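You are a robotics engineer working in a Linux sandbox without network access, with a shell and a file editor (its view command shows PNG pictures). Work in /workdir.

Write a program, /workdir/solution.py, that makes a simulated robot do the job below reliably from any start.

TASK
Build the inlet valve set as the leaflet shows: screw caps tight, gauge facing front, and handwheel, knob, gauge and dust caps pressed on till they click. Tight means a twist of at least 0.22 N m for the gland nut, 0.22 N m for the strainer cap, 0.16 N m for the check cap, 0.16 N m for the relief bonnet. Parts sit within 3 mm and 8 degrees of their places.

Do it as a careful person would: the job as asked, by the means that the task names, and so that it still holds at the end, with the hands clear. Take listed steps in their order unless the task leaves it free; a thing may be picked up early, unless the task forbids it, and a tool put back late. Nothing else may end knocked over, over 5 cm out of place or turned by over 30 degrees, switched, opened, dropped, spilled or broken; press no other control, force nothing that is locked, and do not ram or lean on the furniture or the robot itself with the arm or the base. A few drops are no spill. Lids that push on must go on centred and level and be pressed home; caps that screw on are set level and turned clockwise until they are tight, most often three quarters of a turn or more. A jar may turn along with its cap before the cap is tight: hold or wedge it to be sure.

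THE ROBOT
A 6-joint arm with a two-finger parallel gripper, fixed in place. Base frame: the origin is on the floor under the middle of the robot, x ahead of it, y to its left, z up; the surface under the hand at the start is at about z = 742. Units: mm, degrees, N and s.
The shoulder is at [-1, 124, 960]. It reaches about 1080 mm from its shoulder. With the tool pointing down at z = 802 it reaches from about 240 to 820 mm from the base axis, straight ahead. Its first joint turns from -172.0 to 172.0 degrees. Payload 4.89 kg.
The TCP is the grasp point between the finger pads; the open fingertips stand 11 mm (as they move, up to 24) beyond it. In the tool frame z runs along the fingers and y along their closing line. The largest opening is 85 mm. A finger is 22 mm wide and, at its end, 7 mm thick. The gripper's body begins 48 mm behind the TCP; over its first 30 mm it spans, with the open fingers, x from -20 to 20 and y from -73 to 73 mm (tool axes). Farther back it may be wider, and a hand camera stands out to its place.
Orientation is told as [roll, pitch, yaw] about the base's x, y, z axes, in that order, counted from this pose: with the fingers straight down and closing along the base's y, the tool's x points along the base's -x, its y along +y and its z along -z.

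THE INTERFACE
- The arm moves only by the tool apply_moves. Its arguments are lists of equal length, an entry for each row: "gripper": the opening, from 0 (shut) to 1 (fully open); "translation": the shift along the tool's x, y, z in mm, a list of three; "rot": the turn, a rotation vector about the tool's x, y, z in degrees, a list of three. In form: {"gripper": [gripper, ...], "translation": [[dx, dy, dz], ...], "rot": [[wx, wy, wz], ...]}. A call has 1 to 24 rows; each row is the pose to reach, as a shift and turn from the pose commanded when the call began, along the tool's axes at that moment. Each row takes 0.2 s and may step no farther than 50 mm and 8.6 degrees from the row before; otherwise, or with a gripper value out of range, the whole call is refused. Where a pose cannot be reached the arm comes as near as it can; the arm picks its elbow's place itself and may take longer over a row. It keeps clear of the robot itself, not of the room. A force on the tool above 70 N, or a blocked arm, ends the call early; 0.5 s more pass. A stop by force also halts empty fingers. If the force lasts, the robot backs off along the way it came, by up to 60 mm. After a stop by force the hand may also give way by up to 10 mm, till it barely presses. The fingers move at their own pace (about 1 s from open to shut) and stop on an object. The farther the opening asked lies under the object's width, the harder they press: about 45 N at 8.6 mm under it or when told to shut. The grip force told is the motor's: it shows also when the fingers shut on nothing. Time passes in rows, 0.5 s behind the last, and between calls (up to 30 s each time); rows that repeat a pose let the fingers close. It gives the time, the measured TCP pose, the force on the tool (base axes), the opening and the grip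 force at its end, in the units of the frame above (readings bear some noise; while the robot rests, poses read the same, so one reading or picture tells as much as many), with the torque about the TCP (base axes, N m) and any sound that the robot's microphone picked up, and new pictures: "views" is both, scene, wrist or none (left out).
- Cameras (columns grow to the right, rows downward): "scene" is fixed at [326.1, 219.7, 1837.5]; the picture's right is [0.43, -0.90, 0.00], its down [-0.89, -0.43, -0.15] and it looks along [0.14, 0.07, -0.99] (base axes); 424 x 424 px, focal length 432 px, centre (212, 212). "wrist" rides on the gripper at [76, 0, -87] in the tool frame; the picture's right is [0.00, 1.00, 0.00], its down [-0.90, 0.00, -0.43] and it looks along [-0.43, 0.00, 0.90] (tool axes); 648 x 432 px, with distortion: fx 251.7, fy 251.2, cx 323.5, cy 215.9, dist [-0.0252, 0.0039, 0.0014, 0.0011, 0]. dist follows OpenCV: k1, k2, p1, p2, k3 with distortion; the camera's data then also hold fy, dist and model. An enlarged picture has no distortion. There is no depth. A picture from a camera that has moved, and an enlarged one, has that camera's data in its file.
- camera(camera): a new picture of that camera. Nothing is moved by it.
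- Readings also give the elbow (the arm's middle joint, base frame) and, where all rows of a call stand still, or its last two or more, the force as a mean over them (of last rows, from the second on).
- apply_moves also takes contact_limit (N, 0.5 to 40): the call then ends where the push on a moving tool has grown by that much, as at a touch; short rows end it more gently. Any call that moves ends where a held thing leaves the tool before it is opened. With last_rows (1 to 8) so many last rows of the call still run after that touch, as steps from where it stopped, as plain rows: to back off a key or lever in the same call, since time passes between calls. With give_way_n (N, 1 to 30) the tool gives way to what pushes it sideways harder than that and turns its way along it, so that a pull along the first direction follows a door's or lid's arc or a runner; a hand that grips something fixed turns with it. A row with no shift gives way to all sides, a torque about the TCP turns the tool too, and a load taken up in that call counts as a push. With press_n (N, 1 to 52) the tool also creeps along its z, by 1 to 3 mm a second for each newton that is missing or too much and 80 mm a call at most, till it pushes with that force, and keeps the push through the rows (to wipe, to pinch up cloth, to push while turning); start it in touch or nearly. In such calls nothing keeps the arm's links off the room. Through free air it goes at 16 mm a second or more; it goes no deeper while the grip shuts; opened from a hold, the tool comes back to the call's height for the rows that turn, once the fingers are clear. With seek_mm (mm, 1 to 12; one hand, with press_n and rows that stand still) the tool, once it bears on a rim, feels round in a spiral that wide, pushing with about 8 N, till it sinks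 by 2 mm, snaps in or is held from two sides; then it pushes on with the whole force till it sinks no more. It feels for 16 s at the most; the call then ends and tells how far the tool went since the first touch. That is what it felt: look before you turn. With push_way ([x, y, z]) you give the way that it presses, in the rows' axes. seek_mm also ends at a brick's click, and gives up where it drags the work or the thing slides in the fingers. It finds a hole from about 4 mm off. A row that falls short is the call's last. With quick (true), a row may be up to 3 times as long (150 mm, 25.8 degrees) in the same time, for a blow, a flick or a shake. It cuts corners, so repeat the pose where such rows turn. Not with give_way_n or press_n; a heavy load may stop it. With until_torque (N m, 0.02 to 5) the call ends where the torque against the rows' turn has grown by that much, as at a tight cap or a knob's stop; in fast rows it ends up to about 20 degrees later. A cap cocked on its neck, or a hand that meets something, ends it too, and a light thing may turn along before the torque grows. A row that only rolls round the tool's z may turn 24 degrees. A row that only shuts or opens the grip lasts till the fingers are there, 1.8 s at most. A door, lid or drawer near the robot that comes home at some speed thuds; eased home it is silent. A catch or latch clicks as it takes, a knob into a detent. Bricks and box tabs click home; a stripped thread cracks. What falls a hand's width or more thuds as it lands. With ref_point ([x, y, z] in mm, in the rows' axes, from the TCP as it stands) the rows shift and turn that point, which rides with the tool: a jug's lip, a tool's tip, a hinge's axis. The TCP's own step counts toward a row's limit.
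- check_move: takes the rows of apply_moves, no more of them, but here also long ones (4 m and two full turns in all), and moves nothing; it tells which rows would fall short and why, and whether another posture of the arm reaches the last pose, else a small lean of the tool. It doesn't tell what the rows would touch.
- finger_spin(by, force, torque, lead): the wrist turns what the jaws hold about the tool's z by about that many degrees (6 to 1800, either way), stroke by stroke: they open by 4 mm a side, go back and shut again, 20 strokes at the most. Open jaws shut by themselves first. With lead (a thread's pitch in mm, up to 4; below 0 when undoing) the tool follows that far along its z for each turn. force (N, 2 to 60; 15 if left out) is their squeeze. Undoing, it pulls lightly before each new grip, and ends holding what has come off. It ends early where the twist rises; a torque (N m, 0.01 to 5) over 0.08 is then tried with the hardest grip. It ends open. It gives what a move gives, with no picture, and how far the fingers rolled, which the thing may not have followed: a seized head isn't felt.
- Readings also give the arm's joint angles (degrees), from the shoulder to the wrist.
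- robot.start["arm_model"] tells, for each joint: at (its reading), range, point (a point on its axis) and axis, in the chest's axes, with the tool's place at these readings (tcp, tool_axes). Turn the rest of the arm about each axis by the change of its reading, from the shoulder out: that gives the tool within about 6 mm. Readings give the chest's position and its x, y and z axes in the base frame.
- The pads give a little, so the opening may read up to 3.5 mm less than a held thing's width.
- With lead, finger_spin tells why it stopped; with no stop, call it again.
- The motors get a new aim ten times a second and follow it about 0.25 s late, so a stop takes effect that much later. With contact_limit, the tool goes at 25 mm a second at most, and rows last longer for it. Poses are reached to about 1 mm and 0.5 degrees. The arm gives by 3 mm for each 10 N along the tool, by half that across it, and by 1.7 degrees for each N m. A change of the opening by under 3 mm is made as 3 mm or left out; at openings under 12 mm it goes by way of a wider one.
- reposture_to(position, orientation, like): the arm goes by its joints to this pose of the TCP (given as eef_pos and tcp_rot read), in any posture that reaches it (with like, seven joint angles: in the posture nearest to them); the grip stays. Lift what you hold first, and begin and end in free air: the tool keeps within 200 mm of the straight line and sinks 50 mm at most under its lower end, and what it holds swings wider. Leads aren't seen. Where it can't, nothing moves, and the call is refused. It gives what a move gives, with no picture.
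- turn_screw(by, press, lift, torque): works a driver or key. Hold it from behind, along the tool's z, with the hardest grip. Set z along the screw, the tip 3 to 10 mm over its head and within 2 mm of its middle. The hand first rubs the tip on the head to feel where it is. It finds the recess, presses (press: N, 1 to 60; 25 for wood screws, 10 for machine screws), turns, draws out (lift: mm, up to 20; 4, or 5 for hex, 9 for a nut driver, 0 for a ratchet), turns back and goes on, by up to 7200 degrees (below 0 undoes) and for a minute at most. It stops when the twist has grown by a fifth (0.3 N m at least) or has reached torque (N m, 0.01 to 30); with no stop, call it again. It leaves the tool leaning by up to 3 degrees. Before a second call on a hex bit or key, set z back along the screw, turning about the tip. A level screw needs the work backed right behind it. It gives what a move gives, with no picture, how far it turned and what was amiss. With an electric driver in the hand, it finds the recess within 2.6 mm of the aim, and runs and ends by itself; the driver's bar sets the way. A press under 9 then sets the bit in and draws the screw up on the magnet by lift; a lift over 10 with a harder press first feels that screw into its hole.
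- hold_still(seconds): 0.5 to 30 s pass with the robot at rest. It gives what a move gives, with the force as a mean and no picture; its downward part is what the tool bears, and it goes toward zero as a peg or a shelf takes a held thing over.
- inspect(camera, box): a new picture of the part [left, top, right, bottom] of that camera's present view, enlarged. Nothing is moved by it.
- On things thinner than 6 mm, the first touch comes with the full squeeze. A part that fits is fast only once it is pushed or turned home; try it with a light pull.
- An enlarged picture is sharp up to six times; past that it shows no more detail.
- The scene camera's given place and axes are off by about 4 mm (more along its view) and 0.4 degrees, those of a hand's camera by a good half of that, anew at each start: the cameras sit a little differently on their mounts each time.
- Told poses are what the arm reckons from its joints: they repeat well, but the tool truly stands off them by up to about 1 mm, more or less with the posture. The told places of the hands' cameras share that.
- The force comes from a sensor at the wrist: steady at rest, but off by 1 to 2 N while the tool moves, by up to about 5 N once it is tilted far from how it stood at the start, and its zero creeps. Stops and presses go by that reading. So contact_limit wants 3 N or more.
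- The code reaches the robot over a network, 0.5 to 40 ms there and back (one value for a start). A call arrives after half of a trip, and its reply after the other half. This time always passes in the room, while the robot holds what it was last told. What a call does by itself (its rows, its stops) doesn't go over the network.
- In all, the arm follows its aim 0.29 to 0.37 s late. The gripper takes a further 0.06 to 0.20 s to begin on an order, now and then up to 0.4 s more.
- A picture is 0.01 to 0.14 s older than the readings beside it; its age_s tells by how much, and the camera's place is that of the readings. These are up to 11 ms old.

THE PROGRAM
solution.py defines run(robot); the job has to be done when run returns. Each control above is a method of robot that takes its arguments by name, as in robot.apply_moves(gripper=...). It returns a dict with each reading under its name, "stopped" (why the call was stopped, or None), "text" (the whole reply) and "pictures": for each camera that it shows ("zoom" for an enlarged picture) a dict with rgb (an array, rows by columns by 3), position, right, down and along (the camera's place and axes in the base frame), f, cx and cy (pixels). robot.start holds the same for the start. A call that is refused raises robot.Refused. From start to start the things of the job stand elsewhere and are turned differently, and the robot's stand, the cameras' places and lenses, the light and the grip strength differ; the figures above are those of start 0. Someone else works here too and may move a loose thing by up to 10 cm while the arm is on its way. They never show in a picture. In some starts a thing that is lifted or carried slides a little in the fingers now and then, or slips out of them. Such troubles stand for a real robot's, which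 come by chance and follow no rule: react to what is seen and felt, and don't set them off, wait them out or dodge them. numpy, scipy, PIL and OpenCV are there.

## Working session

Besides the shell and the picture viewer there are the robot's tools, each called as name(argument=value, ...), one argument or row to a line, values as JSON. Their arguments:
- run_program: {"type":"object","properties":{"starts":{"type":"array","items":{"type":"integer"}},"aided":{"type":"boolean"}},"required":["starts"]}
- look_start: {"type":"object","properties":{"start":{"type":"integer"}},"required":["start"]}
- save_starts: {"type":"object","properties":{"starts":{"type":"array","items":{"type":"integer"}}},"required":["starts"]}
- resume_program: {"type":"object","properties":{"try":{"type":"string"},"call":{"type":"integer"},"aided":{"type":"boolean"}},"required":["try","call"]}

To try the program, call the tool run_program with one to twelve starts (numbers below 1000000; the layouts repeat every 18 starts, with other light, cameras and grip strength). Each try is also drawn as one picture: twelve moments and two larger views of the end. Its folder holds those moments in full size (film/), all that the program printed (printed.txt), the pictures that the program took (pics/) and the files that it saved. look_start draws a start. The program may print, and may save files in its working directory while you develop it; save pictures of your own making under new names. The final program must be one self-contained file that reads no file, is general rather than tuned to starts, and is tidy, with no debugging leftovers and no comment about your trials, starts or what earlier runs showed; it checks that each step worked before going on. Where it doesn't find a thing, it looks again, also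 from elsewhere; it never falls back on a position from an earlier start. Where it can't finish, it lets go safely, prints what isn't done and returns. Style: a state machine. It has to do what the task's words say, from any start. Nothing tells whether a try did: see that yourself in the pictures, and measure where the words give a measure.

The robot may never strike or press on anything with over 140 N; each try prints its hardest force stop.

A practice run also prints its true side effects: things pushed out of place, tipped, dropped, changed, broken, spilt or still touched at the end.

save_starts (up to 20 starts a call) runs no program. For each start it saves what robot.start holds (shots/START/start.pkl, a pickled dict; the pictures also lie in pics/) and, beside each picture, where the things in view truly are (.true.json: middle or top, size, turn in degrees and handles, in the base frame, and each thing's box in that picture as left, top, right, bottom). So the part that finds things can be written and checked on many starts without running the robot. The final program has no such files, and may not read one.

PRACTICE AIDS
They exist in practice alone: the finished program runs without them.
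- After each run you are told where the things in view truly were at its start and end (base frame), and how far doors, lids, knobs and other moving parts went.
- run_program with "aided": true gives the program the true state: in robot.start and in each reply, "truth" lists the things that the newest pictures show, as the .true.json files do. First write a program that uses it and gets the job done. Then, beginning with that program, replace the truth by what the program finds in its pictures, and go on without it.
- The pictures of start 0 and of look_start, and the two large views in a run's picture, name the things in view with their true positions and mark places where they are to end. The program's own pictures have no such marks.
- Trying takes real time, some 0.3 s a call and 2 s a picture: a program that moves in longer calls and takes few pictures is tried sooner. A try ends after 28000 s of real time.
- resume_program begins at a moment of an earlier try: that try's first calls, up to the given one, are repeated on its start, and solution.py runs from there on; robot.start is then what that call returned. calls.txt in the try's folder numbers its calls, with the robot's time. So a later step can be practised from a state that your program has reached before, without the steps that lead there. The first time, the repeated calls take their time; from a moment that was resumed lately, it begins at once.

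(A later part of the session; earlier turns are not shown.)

View /tmp/scenes0.png

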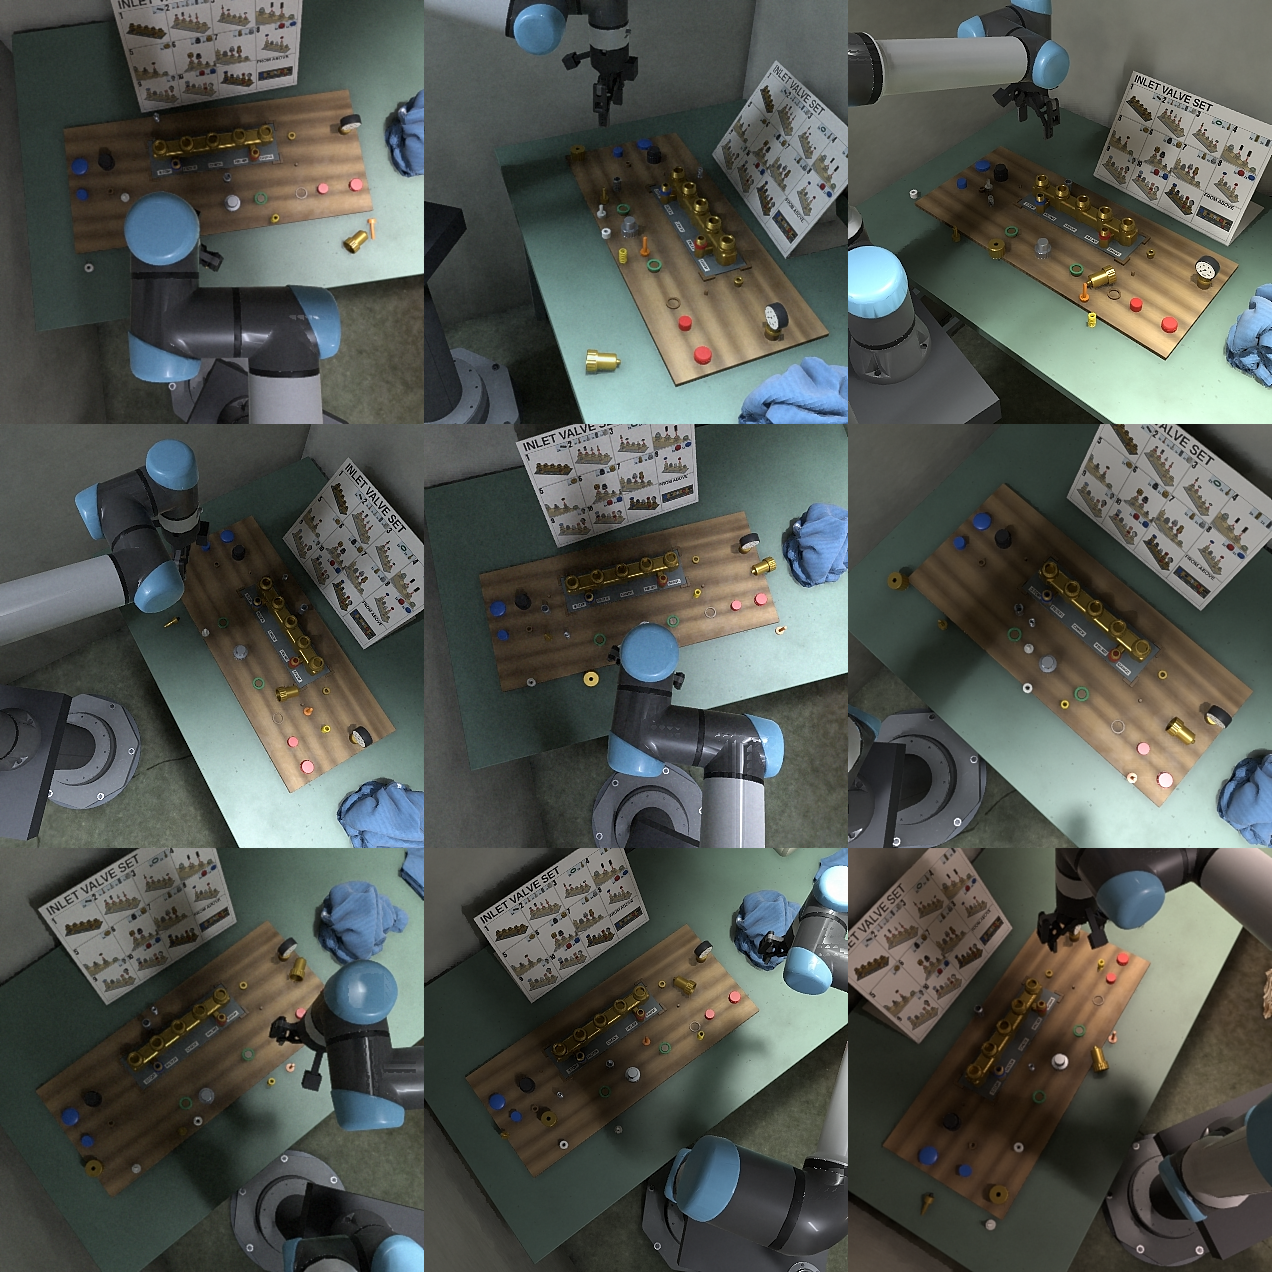

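View /tmp/scenes1.png

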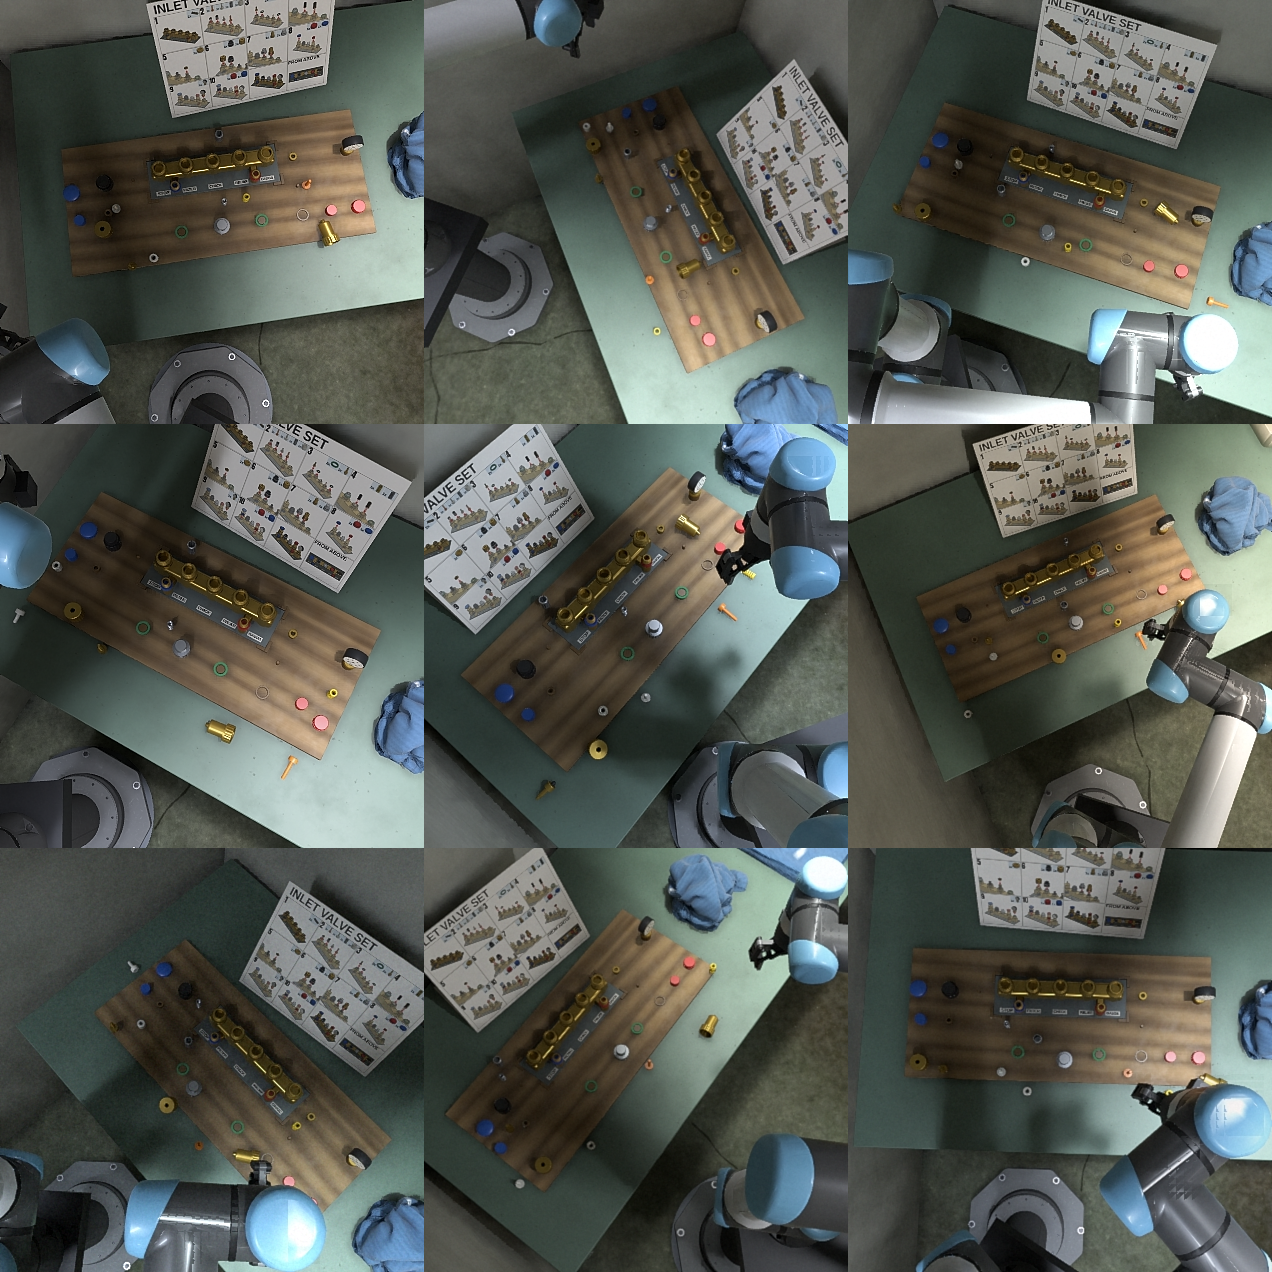

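```bash
cd /workdir; cat > /tmp/t.py <<'E'
import json,pickle,numpy as np
from collections import defaultdict
T=defaultdict(list)
for i in range(18):
    d=pickle.load(open(f'shots/{i}/start.pkl','rb'))
    th=json.load(open(f'shots/{i}/pics/000_scene.true.json'))['things']
    print(i,d['eef_pos'],d['tcp_rot'],d['joint angles'],d['chest position'],len(th), np.round(d['pictures']['scene']['position']),d['pictures']['scene']['f'],d['pictures']['wrist']['f'])
    for t in th: T[t['name']].append((i,t))
for n,l in T.items():
    print(n,l[0][1]['size'])
    for i,t in l: print('   ',i,t['centre'],t['yaw'],t['tilt'],t['foot_top_z'], {k:v for k,v in t.items() if k not in('name','centre','size','yaw','tilt','foot_top_z','box')})
E
python3 /tmp/t.py
```

```text
0 [350.9, 292.6, 1111.8] [-0.1, 0.0, -0.1] [26.2, -13.7, 0.0, 106.5, 92.7, 90.0, 26.3] [0.2, 0.1, 960.1] 16 [ 326.  220. 1838.] 431.8 251.7
1 [489.2, 255.5, 1042.8] [0.0, 0.0, 0.0] [15.2, 0.3, 0.0, 104.5, 104.9, 90.0, 15.2] [0.1, 0.1, 960.0] 16 [ 830. -740. 1678.] 582.5 251.7
2 [535.5, 164.2, 1035.0] [0.2, 0.1, -0.1] [3.5, 1.1, 0.0, 104.8, 105.9, 89.8, 3.6] [0.0, 0.0, 960.1] 16 [-100. -718. 1747.] 582.5 251.7
3 [448.3, 425.5, 1048.3] [0.0, 0.1, 0.0] [34.1, 10.6, 0.0, 92.3, 102.8, 90.0, 34.2] [-0.0, 0.0, 959.8] 16 [ 563.    6. 1808.] 393.5 251.7
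4 [476.9, 245.0, 1022.5] [0.0, 0.0, 0.0] [14.3, -1.2, 0.0, 109.0, 107.9, 90.0, 14.4] [-0.1, -0.0, 959.9] 16 [ 406.  235. 1819.] 410.6 251.7
5 [642.7, -70.2, 1106.6] [0.0, 0.0, -0.1] [-20.1, 10.9, 0.0, 83.3, 94.2, 90.0, -20.0] [0.0, 0.2, 959.9] 16 [ 496.  152. 1845.] 490.7 251.7
6 [410.9, 253.9, 1067.5] [0.0, 0.0, 0.0] [17.9, -10.0, 0.0, 110.2, 100.1, 90.0, 17.9] [-0.2, -0.0, 959.9] 16 [ 208.  384. 1817.] 420.4 251.7
7 [556.7, 60.4, 1119.7] [-0.1, -0.1, 0.1] [-8.6, -1.3, 0.0, 94.7, 93.5, 90.1, -8.7] [-0.0, -0.1, 960.0] 16 [  44.  273. 2138.] 520.7 251.7
8 [531.7, 177.7, 1064.8] [-0.1, -0.1, 0.0] [5.3, 0.2, 0.0, 101.3, 101.6, 90.1, 5.3] [0.1, -0.2, 959.8] 16 [  76.  404. 1764.] 432.2 251.7
9 [196.1, 472.9, 1097.0] [0.1, 0.0, 0.0] [58.1, -2.2, 0.0, 98.9, 96.8, 90.0, 58.2] [0.1, 0.0, 960.0] 16 [ 404.  201. 1826.] 436.3 251.7
10 [325.1, 542.8, 1071.2] [0.0, 0.0, 0.0] [51.2, 13.8, 0.0, 84.9, 98.7, 90.0, 51.2] [0.1, 0.0, 959.9] 16 [ 662.  -36. 1788.] 393.2 251.7
11 [556.6, -67.6, 1083.3] [0.0, 0.0, 0.0] [-23.3, -0.6, 0.0, 99.4, 98.8, 90.0, -23.3] [-0.2, 0.2, 960.0] 16 [ 347.  -80. 2151.] 582.5 251.7
12 [187.7, 518.7, 1111.9] [0.0, 0.0, 0.0] [61.7, 3.5, 0.0, 90.9, 94.4, 90.0, 61.6] [0.2, -0.0, 959.9] 16 [ 465.  126. 1783.] 468.5 251.7
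13 [448.0, -1.1, 1005.7] [0.0, 0.0, 0.3] [-20.3, -14.7, 0.0, 123.1, 108.4, 90.0, -20.6] [0.0, 0.0, 960.0] 16 [ 135.  336. 1760.] 459.6 251.7
14 [558.7, 38.4, 1049.0] [0.0, 0.0, 0.0] [-11.2, 0.2, 0.0, 103.6, 103.8, 90.0, -11.1] [-0.0, 0.1, 959.9] 16 [ 280.  210. 2198.] 524.4 251.7
15 [519.5, 131.3, 1090.6] [0.0, 0.1, 0.0] [-0.3, -4.0, 0.0, 101.5, 97.4, 90.0, -0.3] [0.1, 0.1, 960.0] 16 [ 441.  171. 1802.] 419.6 251.7
16 [559.9, 19.0, 1094.9] [0.0, 0.0, -0.1] [-13.4, -0.9, 0.0, 98.0, 97.0, 90.0, -13.3] [-0.0, -0.1, 960.0] 16 [  31.  364. 2121.] 545.7 251.7
17 [560.4, -14.8, 1107.0] [0.0, 0.0, 0.0] [-17.2, -1.1, 0.0, 96.3, 95.3, 90.0, -17.2] [-0.1, -0.1, 960.2] 16 [ 481.  146. 1852.] 444.0 251.7
seat bush [20.0, 20.0, 16.0]
    0 [219.0, 510.0, 750.0] 3.0 180 [742.0, 758.0] {}
    1 [492.0, 191.0, 753.0] -60.0 0 [745.0, 761.0] {}
    2 [341.0, 452.0, 750.0] -120.0 180 [742.0, 758.0] {}
    3 [315.0, 571.0, 739.0] -70.0 0 [731.0, 747.0] {}
    4 [361.0, 509.0, 754.0] -96.0 0 [746.0, 762.0] {}
    5 [419.0, 267.0, 756.0] 145.0 0 [748.0, 764.0] {}
    6 [244.0, 425.0, 758.0] -113.0 0 [750.0, 766.0] {}
    7 [101.0, 478.0, 765.0] 44.0 0 [757.0, 773.0] {}
    8 [261.0, 430.0, 751.0] -3.0 0 [743.0, 759.0] {}
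    9 [410.0, 366.0, 759.0] -10.0 0 [751.0, 767.0] {}
    10 [317.0, 490.0, 765.0] 161.0 0 [757.0, 773.0] {}
    11 [363.0, 256.0, 748.0] -43.0 0 [740.0, 756.0] {}
    12 [130.0, 616.0, 759.0] -4.0 0 [751.0, 767.0] {}
    13 [342.0, 337.0, 759.0] 75.0 0 [751.0, 767.0] {}
    14 [276.0, 475.0, 752.0] 165.0 180 [744.0, 760.0] {}
    15 [248.0, 557.0, 766.0] -169.0 0 [758.0, 774.0] {}
    16 [268.0, 464.0, 748.0] 142.0 0 [740.0, 756.0] {}
    17 [461.0, 232.0, 752.0] 45.0 0 [744.0, 760.0] {}
tap spindle [20.0, 20.0, 52.0]
    0 [367.0, 259.0, 751.0] 106.0 102 [731.0, 770.0] {}
    1 [451.0, 299.0, 771.0] 68.0 0 [745.0, 797.0] {}
    2 [339.0, 233.0, 768.0] -71.0 0 [742.0, 794.0] {}
    3 [398.0, 381.0, 740.0] -71.0 102 [720.0, 759.0] {}
    4 [485.0, 516.0, 772.0] -36.0 0 [746.0, 798.0] {}
    5 [216.0, 397.0, 762.0] 1.0 0 [736.0, 788.0] {}
    6 [210.0, 456.0, 776.0] -160.0 0 [750.0, 802.0] {}
    7 [90.0, 632.0, 783.0] -60.0 0 [757.0, 809.0] {}
    8 [226.0, 664.0, 740.0] 176.0 102 [722.0, 757.0] {}
    9 [369.0, 401.0, 777.0] 128.0 0 [751.0, 803.0] {}
    10 [409.0, 346.0, 771.0] 45.0 0 [745.0, 797.0] {}
    11 [96.0, 476.0, 778.0] 138.0 0 [752.0, 804.0] {}
    12 [234.0, 406.0, 765.0] -124.0 0 [739.0, 791.0] {}
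    13 [224.0, 501.0, 747.0] 20.0 102 [730.0, 765.0] {}
    14 [482.0, 481.0, 782.0] -84.0 0 [756.0, 808.0] {}
    15 [179.0, 540.0, 784.0] 176.0 0 [758.0, 810.0] {}
    16 [325.0, 664.0, 778.0] 87.0 0 [752.0, 804.0] {}
    17 [396.0, 433.0, 782.0] 175.0 0 [756.0, 808.0] {}
strainer basket [21.0, 21.0, 34.0]
    0 [570.0, 296.0, 771.0] -130.0 0 [754.0, 788.0] {}
    1 [463.0, 362.0, 762.0] -48.0 0 [745.0, 779.0] {}
    2 [666.0, 202.0, 771.0] -162.0 0 [754.0, 788.0] {}
    3 [767.0, 465.0, 760.0] 133.0 0 [743.0, 777.0] {}
    4 [550.0, 552.0, 763.0] 68.0 0 [746.0, 780.0] {}
    5 [386.0, 441.0, 765.0] 166.0 0 [748.0, 782.0] {}
    6 [451.0, 609.0, 767.0] 10.0 0 [750.0, 784.0] {}
    7 [333.0, 409.0, 774.0] -131.0 0 [757.0, 791.0] {}
    8 [622.0, 398.0, 760.0] -77.0 0 [743.0, 777.0] {}
    9 [759.0, 366.0, 768.0] 89.0 0 [751.0, 785.0] {}
    10 [462.0, 442.0, 774.0] 149.0 0 [757.0, 791.0] {}
    11 [357.0, 444.0, 769.0] 9.0 0 [752.0, 786.0] {}
    12 [451.0, 637.0, 768.0] -49.0 0 [751.0, 785.0] {}
    13 [631.0, 390.0, 768.0] 87.0 0 [751.0, 785.0] {}
    14 [637.0, 311.0, 773.0] -36.0 0 [756.0, 790.0] {}
    15 [375.0, 509.0, 775.0] 21.0 0 [758.0, 792.0] {}
    16 [505.0, 691.0, 769.0] -18.0 0 [752.0, 786.0] {}
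    17 [581.0, 278.0, 773.0] 29.0 0 [756.0, 790.0] {}
fibre seal [30.0, 30.0, 5.0]
    0 [449.0, 363.0, 766.0] -56.0 0 [763.0, 768.0] {}
    0 [561.0, 197.0, 766.0] -56.0 0 [763.0, 768.0] {}
    1 [505.0, 282.0, 757.0] -53.0 0 [754.0, 759.0] {}
    1 [624.0, 122.0, 757.0] -53.0 0 [754.0, 759.0] {}
    2 [452.0, 159.0, 766.0] -77.0 0 [763.0, 768.0] {}
    2 [496.0, -36.0, 766.0] -77.0 0 [763.0, 768.0] {}
    3 [545.0, 395.0, 755.0] -54.0 0 [752.0, 757.0] {}
    3 [663.0, 233.0, 755.0] -54.0 0 [752.0, 757.0] {}
    4 [531.0, 390.0, 757.0] -53.0 0 [755.0, 760.0] {}
    4 [651.0, 229.0, 757.0] -53.0 0 [755.0, 760.0] {}
    5 [381.0, 385.0, 760.0] -38.0 0 [757.0, 762.0] {}
    5 [538.0, 262.0, 760.0] -38.0 0 [757.0, 762.0] {}
    6 [279.0, 465.0, 762.0] -38.0 0 [759.0, 764.0] {}
    6 [436.0, 341.0, 762.0] -38.0 0 [759.0, 764.0] {}
    7 [260.0, 406.0, 768.0] -40.0 0 [766.0, 771.0] {}
    7 [413.0, 276.0, 768.0] -40.0 0 [766.0, 771.0] {}
    8 [354.0, 341.0, 754.0] -53.0 0 [752.0, 757.0] {}
    8 [475.0, 182.0, 754.0] -53.0 0 [752.0, 757.0] {}
    9 [498.0, 335.0, 762.0] -54.0 0 [760.0, 765.0] {}
    9 [614.0, 172.0, 762.0] -54.0 0 [760.0, 765.0] {}
    10 [522.0, 343.0, 769.0] -48.0 0 [766.0, 771.0] {}
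    10 [657.0, 195.0, 769.0] -48.0 0 [766.0, 771.0] {}
    11 [353.0, 366.0, 763.0] -36.0 0 [761.0, 766.0] {}
    11 [516.0, 249.0, 763.0] -36.0 0 [761.0, 766.0] {}
    12 [328.0, 448.0, 763.0] -33.0 0 [760.0, 765.0] {}
    12 [497.0, 340.0, 763.0] -33.0 0 [760.0, 765.0] {}
    13 [448.0, 245.0, 762.0] -59.0 0 [760.0, 765.0] {}
    13 [550.0, 73.0, 762.0] -59.0 0 [760.0, 765.0] {}
    14 [535.0, 341.0, 767.0] -49.0 0 [765.0, 770.0] {}
    14 [666.0, 191.0, 767.0] -49.0 0 [765.0, 770.0] {}
    15 [365.0, 440.0, 770.0] -44.0 0 [767.0, 772.0] {}
    15 [508.0, 300.0, 770.0] -44.0 0 [767.0, 772.0] {}
    16 [419.0, 454.0, 764.0] -41.0 0 [761.0, 766.0] {}
    16 [569.0, 322.0, 764.0] -41.0 0 [761.0, 766.0] {}
    17 [529.0, 303.0, 767.0] -59.0 0 [765.0, 770.0] {}
    17 [631.0, 131.0, 767.0] -59.0 0 [765.0, 770.0] {}
check poppet [21.0, 21.0, 34.0]
    0 [415.0, 508.0, 771.0] -102.0 0 [754.0, 788.0] {}
    1 [458.0, 254.0, 762.0] -116.0 0 [745.0, 779.0] {}
    2 [506.0, 341.0, 771.0] 92.0 0 [754.0, 788.0] {}
    3 [499.0, 359.0, 760.0] 123.0 0 [743.0, 777.0] {}
    4 [530.0, 329.0, 763.0] -87.0 0 [746.0, 780.0] {}
    5 [415.0, 355.0, 765.0] 151.0 0 [748.0, 782.0] {}
    6 [99.0, 543.0, 767.0] 74.0 0 [750.0, 784.0] {}
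    7 [172.0, 350.0, 762.0] 159.0 0 [745.0, 779.0] {}
    8 [129.0, 547.0, 748.0] 86.0 0 [731.0, 765.0] {}
    9 [475.0, 508.0, 768.0] -70.0 0 [751.0, 785.0] {}
    10 [382.0, 509.0, 774.0] -67.0 0 [757.0, 791.0] {}
    11 [270.0, 550.0, 769.0] -140.0 0 [752.0, 786.0] {}
    12 [37.0, 502.0, 747.0] 143.0 106 [731.0, 763.0] {}
    13 [341.0, 238.0, 756.0] 53.0 0 [739.0, 773.0] {}
    14 [445.0, 457.0, 773.0] 99.0 0 [756.0, 790.0] {}
    15 [204.0, 730.0, 756.0] -137.0 90 [742.0, 771.0] {}
    16 [189.0, 645.0, 757.0] -117.0 0 [740.0, 774.0] {}
    17 [466.0, 311.0, 773.0] -155.0 0 [756.0, 790.0] {}
check spring [13.0, 13.0, 28.0]
    0 [637.0, 530.0, 768.0] -78.0 0 [754.0, 782.0] {}
    1 [654.0, 473.0, 759.0] -77.0 0 [745.0, 773.0] {}
    2 [475.0, 283.0, 768.0] -16.0 0 [754.0, 782.0] {}
    3 [708.0, 559.0, 757.0] 99.0 0 [743.0, 771.0] {}
    4 [509.0, 473.0, 760.0] -169.0 0 [746.0, 774.0] {}
    5 [418.0, 414.0, 762.0] -42.0 0 [748.0, 776.0] {}
    6 [491.0, 600.0, 764.0] -61.0 0 [750.0, 778.0] {}
    8 [429.0, 331.0, 757.0] 93.0 0 [743.0, 771.0] {}
    9 [613.0, 276.0, 765.0] -144.0 0 [751.0, 779.0] {}
    10 [623.0, 324.0, 771.0] -140.0 0 [757.0, 785.0] {}
    11 [511.0, 517.0, 766.0] 153.0 0 [752.0, 780.0] {}
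    12 [391.0, 448.0, 765.0] 92.0 0 [751.0, 779.0] {}
    13 [549.0, 219.0, 765.0] 31.0 0 [751.0, 779.0] {}
    14 [821.0, 360.0, 770.0] 72.0 0 [756.0, 784.0] {}
    15 [394.0, 621.0, 772.0] -44.0 0 [758.0, 786.0] {}
    16 [462.0, 682.0, 766.0] -48.0 0 [752.0, 780.0] {}
    17 [572.0, 362.0, 770.0] 107.0 0 [756.0, 784.0] {}
relief piston [21.0, 21.0, 52.0]
    0 [615.0, -91.0, 750.0] 83.0 99 [734.0, 766.0] {}
    1 [593.0, 158.0, 771.0] -129.0 0 [745.0, 797.0] {}
    2 [458.0, -108.0, 780.0] -52.0 0 [754.0, 806.0] {}
    3 [800.0, 176.0, 769.0] 61.0 0 [743.0, 795.0] {}
    4 [740.0, -45.0, 760.0] -166.0 0 [734.0, 786.0] {}
    5 [655.0, 93.0, 774.0] 126.0 0 [748.0, 800.0] {}
    6 [429.0, 228.0, 764.0] 170.0 0 [738.0, 790.0] {}
    7 [420.0, 329.0, 783.0] 132.0 0 [757.0, 809.0] {}
    8 [425.0, 110.0, 757.0] -45.0 0 [731.0, 783.0] {}
    9 [747.0, 113.0, 777.0] -62.0 0 [751.0, 803.0] {}
    10 [636.0, 125.0, 783.0] 51.0 0 [757.0, 809.0] {}
    11 [775.0, 20.0, 747.0] -122.0 99 [731.0, 763.0] {}
    12 [625.0, 118.0, 747.0] 150.0 99 [729.0, 765.0] {}
    13 [470.0, -17.0, 746.0] -66.0 99 [728.0, 764.0] {}
    14 [609.0, 75.0, 751.0] -50.0 99 [735.0, 767.0] {}
    15 [416.0, 253.0, 772.0] -175.0 0 [746.0, 798.0] {}
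    16 [466.0, 299.0, 766.0] 132.0 0 [740.0, 792.0] {}
    17 [631.0, 47.0, 782.0] 65.0 0 [756.0, 808.0] {}
relief spring [15.0, 15.0, 33.0]
    0 [529.0, 145.0, 771.0] -175.0 0 [754.0, 787.0] {}
    1 [553.0, 124.0, 762.0] -80.0 0 [745.0, 778.0] {}
    2 [432.0, -163.0, 759.0] 33.0 0 [742.0, 775.0] {}
    3 [847.0, 135.0, 760.0] 95.0 0 [743.0, 776.0] {}
    4 [744.0, 198.0, 762.0] 161.0 0 [746.0, 779.0] {}
    5 [503.0, 236.0, 765.0] -64.0 0 [748.0, 781.0] {}
    6 [380.0, 270.0, 755.0] -8.0 0 [738.0, 771.0] {}
    7 [467.0, 189.0, 773.0] -161.0 0 [757.0, 790.0] {}
    8 [625.0, 53.0, 759.0] -146.0 0 [743.0, 776.0] {}
    9 [646.0, 232.0, 767.0] -70.0 0 [751.0, 784.0] {}
    10 [694.0, 10.0, 762.0] -143.0 0 [745.0, 778.0] {}
    11 [472.0, 254.0, 768.0] -85.0 0 [752.0, 785.0] {}
    12 [734.0, 267.0, 768.0] -100.0 0 [751.0, 784.0] {}
    13 [552.0, -105.0, 746.0] 122.0 90 [739.0, 754.0] {}
    14 [633.0, 154.0, 772.0] 127.0 0 [756.0, 789.0] {}
    15 [650.0, 309.0, 775.0] -130.0 0 [758.0, 791.0] {}
    16 [726.0, 99.0, 769.0] -164.0 0 [752.0, 785.0] {}
    17 [642.0, -63.0, 760.0] -160.0 0 [744.0, 777.0] {}
spring collar [19.0, 19.0, 8.0]
    0 [744.0, 194.0, 767.0] -56.0 0 [763.0, 771.0] {}
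    1 [807.0, 127.0, 758.0] -53.0 0 [754.0, 762.0] {}
    2 [665.0, -106.0, 767.0] -77.0 0 [763.0, 771.0] {}
    3 [846.0, 237.0, 756.0] -54.0 0 [752.0, 760.0] {}
    4 [834.0, 235.0, 759.0] -53.0 0 [755.0, 763.0] {}
    5 [713.0, 316.0, 761.0] -38.0 0 [757.0, 765.0] {}
    6 [611.0, 393.0, 763.0] -38.0 0 [759.0, 767.0] {}
    7 [590.0, 323.0, 770.0] -40.0 0 [766.0, 774.0] {}
    8 [658.0, 190.0, 756.0] -53.0 0 [752.0, 760.0] {}
    9 [798.0, 174.0, 764.0] -54.0 0 [760.0, 768.0] {}
    10 [839.0, 219.0, 770.0] -48.0 0 [766.0, 774.0] {}
    11 [689.0, 309.0, 765.0] -36.0 0 [761.0, 769.0] {}
    12 [666.0, 409.0, 764.0] -33.0 0 [760.0, 768.0] {}
    13 [733.0, 60.0, 764.0] -59.0 0 [760.0, 768.0] {}
    14 [848.0, 210.0, 769.0] -49.0 0 [765.0, 773.0] {}
    15 [688.0, 334.0, 771.0] -44.0 0 [767.0, 775.0] {}
    16 [747.0, 365.0, 765.0] -41.0 0 [761.0, 769.0] {}
    17 [814.0, 117.0, 769.0] -59.0 0 [765.0, 773.0] {}
gland nut [39.0, 39.0, 28.0]
    0 [379.0, 392.0, 768.0] -17.0 0 [754.0, 783.0] {}
    1 [319.0, 465.0, 759.0] -95.0 0 [745.0, 774.0] {}
    2 [389.0, 131.0, 768.0] -46.0 0 [754.0, 783.0] {}
    3 [372.0, 478.0, 746.0] -70.0 0 [731.0, 760.0] {}
    4 [431.0, 371.0, 754.0] 18.0 18 [733.0, 775.0] {}
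    5 [102.0, 492.0, 756.0] 143.0 19 [734.0, 778.0] {}
    6 [77.0, 640.0, 765.0] 66.0 0 [750.0, 779.0] {}
    7 [156.0, 531.0, 771.0] -159.0 0 [757.0, 785.0] {}
    8 [180.0, 506.0, 757.0] 171.0 0 [743.0, 771.0] {}
    9 [414.0, 508.0, 765.0] -60.0 0 [751.0, 779.0] {}
    10 [360.0, 435.0, 771.0] -97.0 0 [757.0, 786.0] {}
    11 [157.0, 448.0, 766.0] -124.0 0 [752.0, 780.0] {}
    12 [173.0, 496.0, 766.0] -142.0 0 [751.0, 780.0] {}
    13 [268.0, 374.0, 759.0] 84.0 21 [736.0, 782.0] {}
    14 [496.0, 283.0, 770.0] -102.0 0 [756.0, 784.0] {}
    15 [336.0, 347.0, 767.0] -2.0 22 [743.0, 790.0] {}
    16 [226.0, 582.0, 767.0] 79.0 0 [752.0, 781.0] {}
    17 [377.0, 492.0, 770.0] -90.0 0 [756.0, 784.0] {}
tap handwheel [41.0, 41.0, 14.0]
    0 [436.0, 650.0, 761.0] -56.0 0 [754.0, 768.0] {}
    1 [478.0, 568.0, 752.0] -53.0 0 [745.0, 759.0] {}
    2 [545.0, 431.0, 761.0] -77.0 0 [754.0, 768.0] {}
    3 [521.0, 681.0, 750.0] -54.0 0 [743.0, 757.0] {}
    4 [505.0, 676.0, 753.0] -53.0 0 [746.0, 760.0] {}
    5 [279.0, 653.0, 755.0] -38.0 0 [748.0, 762.0] {}
    6 [181.0, 735.0, 757.0] -38.0 0 [750.0, 764.0] {}
    7 [171.0, 679.0, 764.0] -40.0 0 [757.0, 771.0] {}
    8 [324.0, 627.0, 750.0] -53.0 0 [743.0, 757.0] {}
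    9 [458.0, 627.0, 758.0] -176.0 0 [751.0, 765.0] {}
    10 [467.0, 625.0, 764.0] -48.0 0 [757.0, 771.0] {}
    11 [242.0, 630.0, 759.0] -36.0 0 [752.0, 766.0] {}
    12 [203.0, 706.0, 758.0] -33.0 0 [751.0, 765.0] {}
    13 [451.0, 532.0, 758.0] -59.0 0 [751.0, 765.0] {}
    14 [486.0, 624.0, 763.0] -49.0 0 [756.0, 770.0] {}
    15 [294.0, 719.0, 765.0] -44.0 0 [758.0, 772.0] {}
    16 [334.0, 728.0, 759.0] -41.0 0 [752.0, 766.0] {}
    17 [529.0, 602.0, 763.0] -55.0 0 [756.0, 770.0] {}
strainer cap [39.0, 39.0, 37.0]
    0 [476.0, 592.0, 773.0] -56.0 0 [754.0, 791.0] {}
    1 [520.0, 512.0, 764.0] -53.0 0 [745.0, 782.0] {}
    2 [561.0, 363.0, 773.0] -77.0 0 [754.0, 791.0] {}
    3 [563.0, 625.0, 762.0] -54.0 0 [743.0, 780.0] {}
    4 [547.0, 619.0, 764.0] -53.0 0 [746.0, 783.0] {}
    5 [334.0, 610.0, 767.0] -38.0 0 [748.0, 785.0] {}
    6 [235.0, 691.0, 769.0] -38.0 0 [750.0, 787.0] {}
    7 [231.0, 612.0, 775.0] -82.0 0 [757.0, 794.0] {}
    8 [376.0, 552.0, 761.0] 8.0 0 [743.0, 780.0] {}
    9 [518.0, 564.0, 769.0] -54.0 0 [751.0, 788.0] {}
    10 [514.0, 573.0, 776.0] -48.0 0 [757.0, 794.0] {}
    11 [299.0, 589.0, 770.0] -36.0 0 [752.0, 789.0] {}
    12 [262.0, 669.0, 770.0] -33.0 0 [751.0, 788.0] {}
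    13 [487.0, 472.0, 769.0] -59.0 0 [751.0, 788.0] {}
    14 [532.0, 571.0, 774.0] -49.0 0 [756.0, 793.0] {}
    15 [358.0, 655.0, 777.0] -162.0 0 [758.0, 795.0] {}
    16 [386.0, 682.0, 771.0] -41.0 0 [752.0, 789.0] {}
    17 [569.0, 530.0, 774.0] -59.0 0 [756.0, 793.0] {}
check cap [39.0, 39.0, 38.0]
    0 [518.0, 257.0, 773.0] -55.0 0 [754.0, 793.0] {}
    1 [539.0, 219.0, 764.0] -130.0 0 [745.0, 784.0] {}
    2 [474.0, 62.0, 773.0] -77.0 0 [754.0, 793.0] {}
    3 [604.0, 314.0, 763.0] -54.0 0 [743.0, 782.0] {}
    4 [603.0, 289.0, 765.0] -134.0 0 [746.0, 784.0] {}
    5 [459.0, 323.0, 767.0] -38.0 0 [748.0, 787.0] {}
    6 [308.0, 419.0, 770.0] -133.0 0 [750.0, 789.0] {}
    7 [321.0, 345.0, 776.0] 125.0 0 [757.0, 795.0] {}
    8 [414.0, 262.0, 762.0] -53.0 0 [743.0, 781.0] {}
    9 [556.0, 254.0, 770.0] -54.0 0 [751.0, 789.0] {}
    10 [589.0, 269.0, 776.0] -48.0 0 [757.0, 796.0] {}
    11 [435.0, 307.0, 771.0] -36.0 0 [752.0, 790.0] {}
    12 [413.0, 394.0, 771.0] -33.0 0 [751.0, 790.0] {}
    13 [485.0, 168.0, 770.0] 86.0 0 [751.0, 789.0] {}
    14 [600.0, 266.0, 775.0] -49.0 0 [756.0, 794.0] {}
    15 [396.0, 392.0, 778.0] 113.0 0 [758.0, 797.0] {}
    16 [504.0, 369.0, 772.0] -131.0 0 [752.0, 791.0] {}
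    17 [574.0, 196.0, 775.0] -78.0 0 [756.0, 794.0] {}
relief bonnet [39.0, 39.0, 63.0]
    0 [571.0, -65.0, 760.0] 126.0 98 [735.0, 785.0] {}
    1 [596.0, -139.0, 751.0] -70.0 98 [724.0, 778.0] {}
    2 [515.0, -94.0, 772.0] 163.0 97 [749.0, 794.0] {}
    3 [745.0, 219.0, 761.0] 22.0 97 [738.0, 784.0] {}
    4 [880.0, 61.0, 760.0] -53.0 88 [740.0, 781.0] {}
    5 [759.0, 192.0, 766.0] -35.0 97 [743.0, 788.0] {}
    6 [691.0, 261.0, 768.0] -5.0 97 [745.0, 791.0] {}
    7 [602.0, 265.0, 774.0] 68.0 97 [752.0, 797.0] {}
    8 [388.0, 169.0, 756.0] -143.0 81 [729.0, 783.0] {}
    9 [662.0, 18.0, 768.0] 47.0 97 [746.0, 791.0] {}
    10 [725.0, 189.0, 775.0] 46.0 97 [752.0, 797.0] {}
    11 [735.0, 261.0, 769.0] -59.0 97 [746.0, 792.0] {}
    12 [484.0, 209.0, 757.0] -117.0 98 [734.0, 781.0] {}
    13 [711.0, -9.0, 768.0] -145.0 97 [745.0, 791.0] {}
    14 [731.0, -17.0, 768.0] -19.0 82 [736.0, 799.0] {}
    15 [529.0, 231.0, 776.0] 170.0 97 [753.0, 799.0] {}
    16 [565.0, 125.0, 758.0] 61.0 98 [729.0, 788.0] {}
    17 [720.0, -136.0, 770.0] -59.0 87 [749.0, 791.0] {}
test knob [33.0, 33.0, 16.0]
    0 [698.0, -6.0, 762.0] -56.0 0 [754.0, 770.0] {}
    1 [771.0, -74.0, 753.0] -53.0 0 [745.0, 761.0] {}
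    2 [549.0, -275.0, 762.0] -77.0 0 [754.0, 770.0] {}
    3 [807.0, 36.0, 751.0] -54.0 0 [743.0, 759.0] {}
    4 [798.0, 33.0, 754.0] -53.0 0 [746.0, 762.0] {}
    5 [725.0, 93.0, 756.0] -2.0 0 [748.0, 764.0] {}
    6 [642.0, 176.0, 758.0] -118.0 0 [750.0, 766.0] {}
    7 [599.0, 118.0, 765.0] -40.0 0 [757.0, 773.0] {}
    8 [624.0, -13.0, 751.0] -53.0 0 [743.0, 759.0] {}
    9 [757.0, -27.0, 759.0] -54.0 0 [751.0, 767.0] {}
    10 [821.0, 34.0, 765.0] 34.0 0 [757.0, 773.0] {}
    11 [717.0, 119.0, 760.0] -72.0 0 [752.0, 768.0] {}
    12 [703.0, 207.0, 759.0] -33.0 0 [751.0, 767.0] {}
    13 [676.0, -137.0, 759.0] -59.0 0 [751.0, 767.0] {}
    14 [828.0, 6.0, 764.0] -49.0 0 [756.0, 772.0] {}
    15 [683.0, 129.0, 766.0] -44.0 0 [758.0, 774.0] {}
    16 [753.0, 160.0, 760.0] -41.0 0 [752.0, 768.0] {}
    17 [756.0, -80.0, 764.0] -59.0 0 [756.0, 772.0] {}
pressure gauge [50.0, 31.0, 81.0]
    7 [696.0, 232.0, 799.0] -40.0 0 [759.0, 840.0] {}
```

look_start(
  start=2,
)

```text
time: 0.0
eef_pos: [535.5, 164.2, 1035.0]
tcp_rot: [0.2, 0.1, -0.1]
ft_force: [0.0, 0.0, 0.0]
ft_torque: [0.0, 0.0, 0.0]
finger_gap: 85.2
grasp_force: 0.1
joint angles: [3.5, 1.1, 0.0, 104.8, 105.9, 89.8, 3.6]
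elbow: [67.9, 6.9, 1385.0]
chest position: [0.0, 0.0, 960.1]
chest axes: [[1.0, -0.0004, 0.0], [0.0004, 1.0, 0.0], [0.0, 0.0, 1.0]]
pictures: runs/002_start2/pics/000_scene.png, runs/002_start2/pics/000_wrist.png
```

```bash
mkdir -p /workdir/dev; cd /workdir; cat > dev/base.py <<'E'
import numpy as np, cv2, pickle, time
from scipy.spatial.transform import Rotation as Rot
R0=np.diag([-1.,1.,-1.])
def Rz(a): return Rot.from_euler('z',a,degrees=True).as_matrix()
def Ry(a): return Rot.from_euler('y',a,degrees=True).as_matrix()
def Rx(a): return Rot.from_euler('x',a,degrees=True).as_matrix()
def rpy2R(r): return Rot.from_euler('xyz',r,degrees=True).as_matrix()@R0
class Arm:
    def __init__(s,robot):
        s.r=robot; s.last=robot.start
        s.p=np.array(robot.start['eef_pos'],float); s.R=rpy2R(robot.start['tcp_rot']); s.g=robot.start['finger_gap']/85.2
        s.g=min(1,s.g)
    def rows(s,poses,gs=None,**kw):
        tr=[(s.R.T@(p-s.p)).tolist() for p,R in poses]
        ro=[Rot.from_matrix(s.R.T@R).as_rotvec(degrees=True).tolist() for p,R in poses]
        gs=gs or [s.g]*len(poses)
        o=s.r.apply_moves(gripper=gs,translation=tr,rot=ro,**kw)
        s.last=o; s.g=gs[-1]
        if o['stopped'] or 'press_n' in kw:
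            s.p=np.array(o['eef_pos'],float); s.R=rpy2R(o['tcp_rot'])
        else: s.p,s.R=poses[-1]
        return o
    def goto(s,p,R=None,g=None,step=45,astep=8,**kw):
        p=np.array(p,float); R=s.R if R is None else R
        if g is not None: s.g=g
        rv=Rot.from_matrix(s.R.T@R).as_rotvec()
        n=int(max(1,np.ceil(np.linalg.norm(p-s.p)/step),np.ceil(np.degrees(np.linalg.norm(rv))/astep)))
        P=[(s.p+(p-s.p)*k/n,s.R@Rot.from_rotvec(rv*k/n).as_matrix()) for k in range(1,n+1)]
        for i in range(0,n,20):
            o=s.rows(P[i:i+20],**kw)
            if o['stopped']: print('stopped',o['stopped']); break
        return o
E
cat dev/base.py > solution.py; cat >> solution.py <<'E'
def run(robot):
    a=Arm(robot)
    import os,sys
    print(robot.start.keys(), sys.version)
    print(robot.start.get('truth'))
    B=Rz(-56); o=np.array([505,280,754.])
    W=lambda x,y,z:o+B@np.array([x,y,z])
    R=Rz(34)@Ry(-25)@R0
    r=a.goto(W(0,150,330),R,views='both')
    print(r['text']); print(r.keys()); print(r.get('truth'))
    r=robot.inspect(camera='wrist',box=[162,20,486,236]); print(r['text']); print({k:(v if k!='rgb' else v.shape) for k,v in r['pictures']['zoom'].items()})
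    r=robot.inspect(camera='wrist',box=[162,20,262,120]); print(r['text']); print({k:(v if k!='rgb' else v.shape) for k,v in r['pictures']['zoom'].items()})
    r=robot.inspect(camera='wrist',box=[0,0,648,432]); print(r['text']); print({k:(v if k!='rgb' else v.shape) for k,v in r['pictures']['zoom'].items()})
    r=robot.inspect(camera='scene',box=[100,0,320,120]); print(r['text']); print({k:(v if k!='rgb' else v.shape) for k,v in r['pictures']['zoom'].items()})
E
```

```text
(no output)
```

run_program(
  starts=[0],
  aided=true,
)

```text
start 0: the program ran to its end; ended at 2 s after 5 calls; force stops 0; side effects: none; picture: runs/003_start0/film.png
truly, at the start (base frame, mm): seat bush middle [219.0, 510.0, 750.0], turned 3.0 degrees; tap spindle middle [367.0, 259.0, 751.0], turned 106.0 degrees; strainer basket middle [570.0, 296.0, 771.0], turned -130.0 degrees; fibre seal middle [449.0, 363.0, 766.0], turned -56.0 degrees; fibre seal middle [561.0, 197.0, 766.0], turned -56.0 degrees; check poppet middle [415.0, 508.0, 771.0], turned -102.0 degrees; check spring middle [637.0, 530.0, 768.0], turned -78.0 degrees; relief piston middle [615.0, -91.0, 750.0], turned 83.0 degrees; relief spring middle [529.0, 145.0, 771.0], turned -175.0 degrees; spring collar middle [744.0, 194.0, 767.0], turned -56.0 degrees; gland nut middle [379.0, 392.0, 768.0], turned -17.0 degrees; tap handwheel middle [436.0, 650.0, 761.0], turned -56.0 degrees; strainer cap middle [476.0, 592.0, 773.0], turned -56.0 degrees; check cap middle [518.0, 257.0, 773.0], turned -55.0 degrees; relief bonnet middle [571.0, -65.0, 760.0], turned 126.0 degrees; test knob middle [698.0, -6.0, 762.0], turned -56.0 degrees
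truly, at the end (base frame, mm): seat bush middle [219.0, 510.0, 750.0], turned 3.0 degrees; tap spindle middle [367.0, 259.0, 751.0], turned 106.0 degrees; fibre seal middle [449.0, 363.0, 766.0], turned -56.0 degrees; check poppet middle [415.0, 508.0, 771.0], turned -102.0 degrees; check spring middle [637.0, 530.0, 768.0], turned -78.0 degrees; relief piston middle [615.0, -91.0, 750.0], turned 83.0 degrees; relief spring middle [529.0, 145.0, 771.0], turned -175.0 degrees; spring collar middle [744.0, 194.0, 767.0], turned -56.0 degrees; gland nut middle [379.0, 392.0, 768.0], turned -17.0 degrees; tap handwheel middle [436.0, 650.0, 761.0], turned -56.0 degrees; strainer cap middle [476.0, 592.0, 773.0], turned -56.0 degrees; relief bonnet middle [571.0, -65.0, 760.0], turned 126.0 degrees; test knob middle [698.0, -6.0, 762.0], turned -56.0 degrees; pressure gauge middle [823.0, 78.0, 797.0], turned -56.0 degrees; dust cap middle [374.0, 608.0, 763.0], turned -56.0 degrees; valve body middle [624.0, 360.0, 787.0], turned -56.0 degrees
oot_top_z': [754.0, 787.0]}, {'name': 'spring collar', 'centre': [744.0, 194.0, 767.0], 'size': [19.0, 19.0, 8.0], 'yaw': -56.0, 'tilt': 0, 'foot_top_z': [763.0, 771.0]}, {'name': 'gland nut', 'centre': [379.0, 392.0, 768.0], 'size': [39.0, 39.0, 28.0], 'yaw': -17.0, 'tilt': 0, 'foot_top_z': [754.0, 783.0]}, {'name': 'tap handwheel', 'centre': [436.0, 650.0, 761.0], 'size': [41.0, 41.0, 14.0], 'yaw': -56.0, 'tilt': 0, 'foot_top_z': [754.0, 768.0]}, {'name': 'strainer cap', 'centre': [476.0, 592.0, 773.0], 'size': [39.0, 39.0, 37.0], 'yaw': -56.0, 'tilt': 0, 'foot_top_z': [754.0, 791.0]}, {'name': 'relief bonnet', 'centre': [571.0, -65.0, 760.0], 'size': [39.0, 39.0, 63.0], 'yaw': 126.0, 'tilt': 98, 'foot_top_z': [735.0, 785.0]}, {'name':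 'test knob', 'centre': [698.0, -6.0, 762.0], 'size': [33.0, 33.0, 16.0], 'yaw': -56.0, 'tilt': 0, 'foot_top_z': [754.0, 770.0]}, {'name': 'pressure gauge', 'centre': [823.0, 78.0, 797.0], 'size': [50.0, 31.0, 81.0], 'yaw': -56.0, 'tilt': 0, 'foot_top_z': [756.0, 837.0]}, {'name': 'dust cap', 'centre': [374.0, 608.0, 763.0], 'size': [26.0, 26.0, 18.0], 'yaw': -56.0, 'tilt': 0, 'foot_top_z': [754.0, 772.0]}, {'name': 'valve body', 'centre': [624.0, 360.0, 787.0], 'size': [330.0, 100.0, 66.0], 'yaw': -56.0, 'tilt': 0, 'foot_top_z': [754.0, 820.0]}]
1.95 times; it has an f, cx and cy of its own
{'position': array([ 543.2,  304.9, 1130.5]), 'right': array([-0.5592,  0.829 ,  0.0023]), 'down': array([0.5318, 0.3566, 0.7681]), 'along': array([ 0.636 ,  0.4307, -0.6402]), 'f': 491.0, 'cx': 324.0, 'cy': 395.3, 'age_s': 0.022, 'rgb': (436, 648, 3)}
4.15 times; it has an f, cx and cy of its own
{'position': array([ 543.1,  304.9, 1130.5]), 'right': array([-0.5593,  0.829 ,  0.0022]), 'down': array([0.5313, 0.3564, 0.7686]), 'along': array([ 0.6364,  0.431 , -0.6397]), 'f': 1044.8, 'cx': 797.3, 'cy': 838.1, 'age_s': 0.039, 'rgb': (436, 648, 3)}
0.96 times; it has an f, cx and cy of its own
{'position': array([ 543. ,  304.9, 1130.5]), 'right': array([-0.5593,  0.829 ,  0.0021]), 'down': array([0.5308, 0.3562, 0.769 ]), 'along': array([ 0.6368,  0.4312, -0.6392]), 'f': 241.2, 'cx': 325.2, 'cy': 219.5, 'age_s': 0.022, 'rgb': (436, 648, 3)}
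1.93 times; it has an f, cx and cy of its own
{'position': array([ 326.1,  219.7, 1837.5]), 'right': array([ 0.4302, -0.9027,  0.    ]), 'down': array([-0.8922, -0.4252, -0.152 ]), 'along': array([ 0.1372,  0.0654, -0.9884]), 'f': 832.3, 'cx': 215.9, 'cy': 408.6, 'age_s': 0.032, 'rgb': (424, 424, 3)}
```

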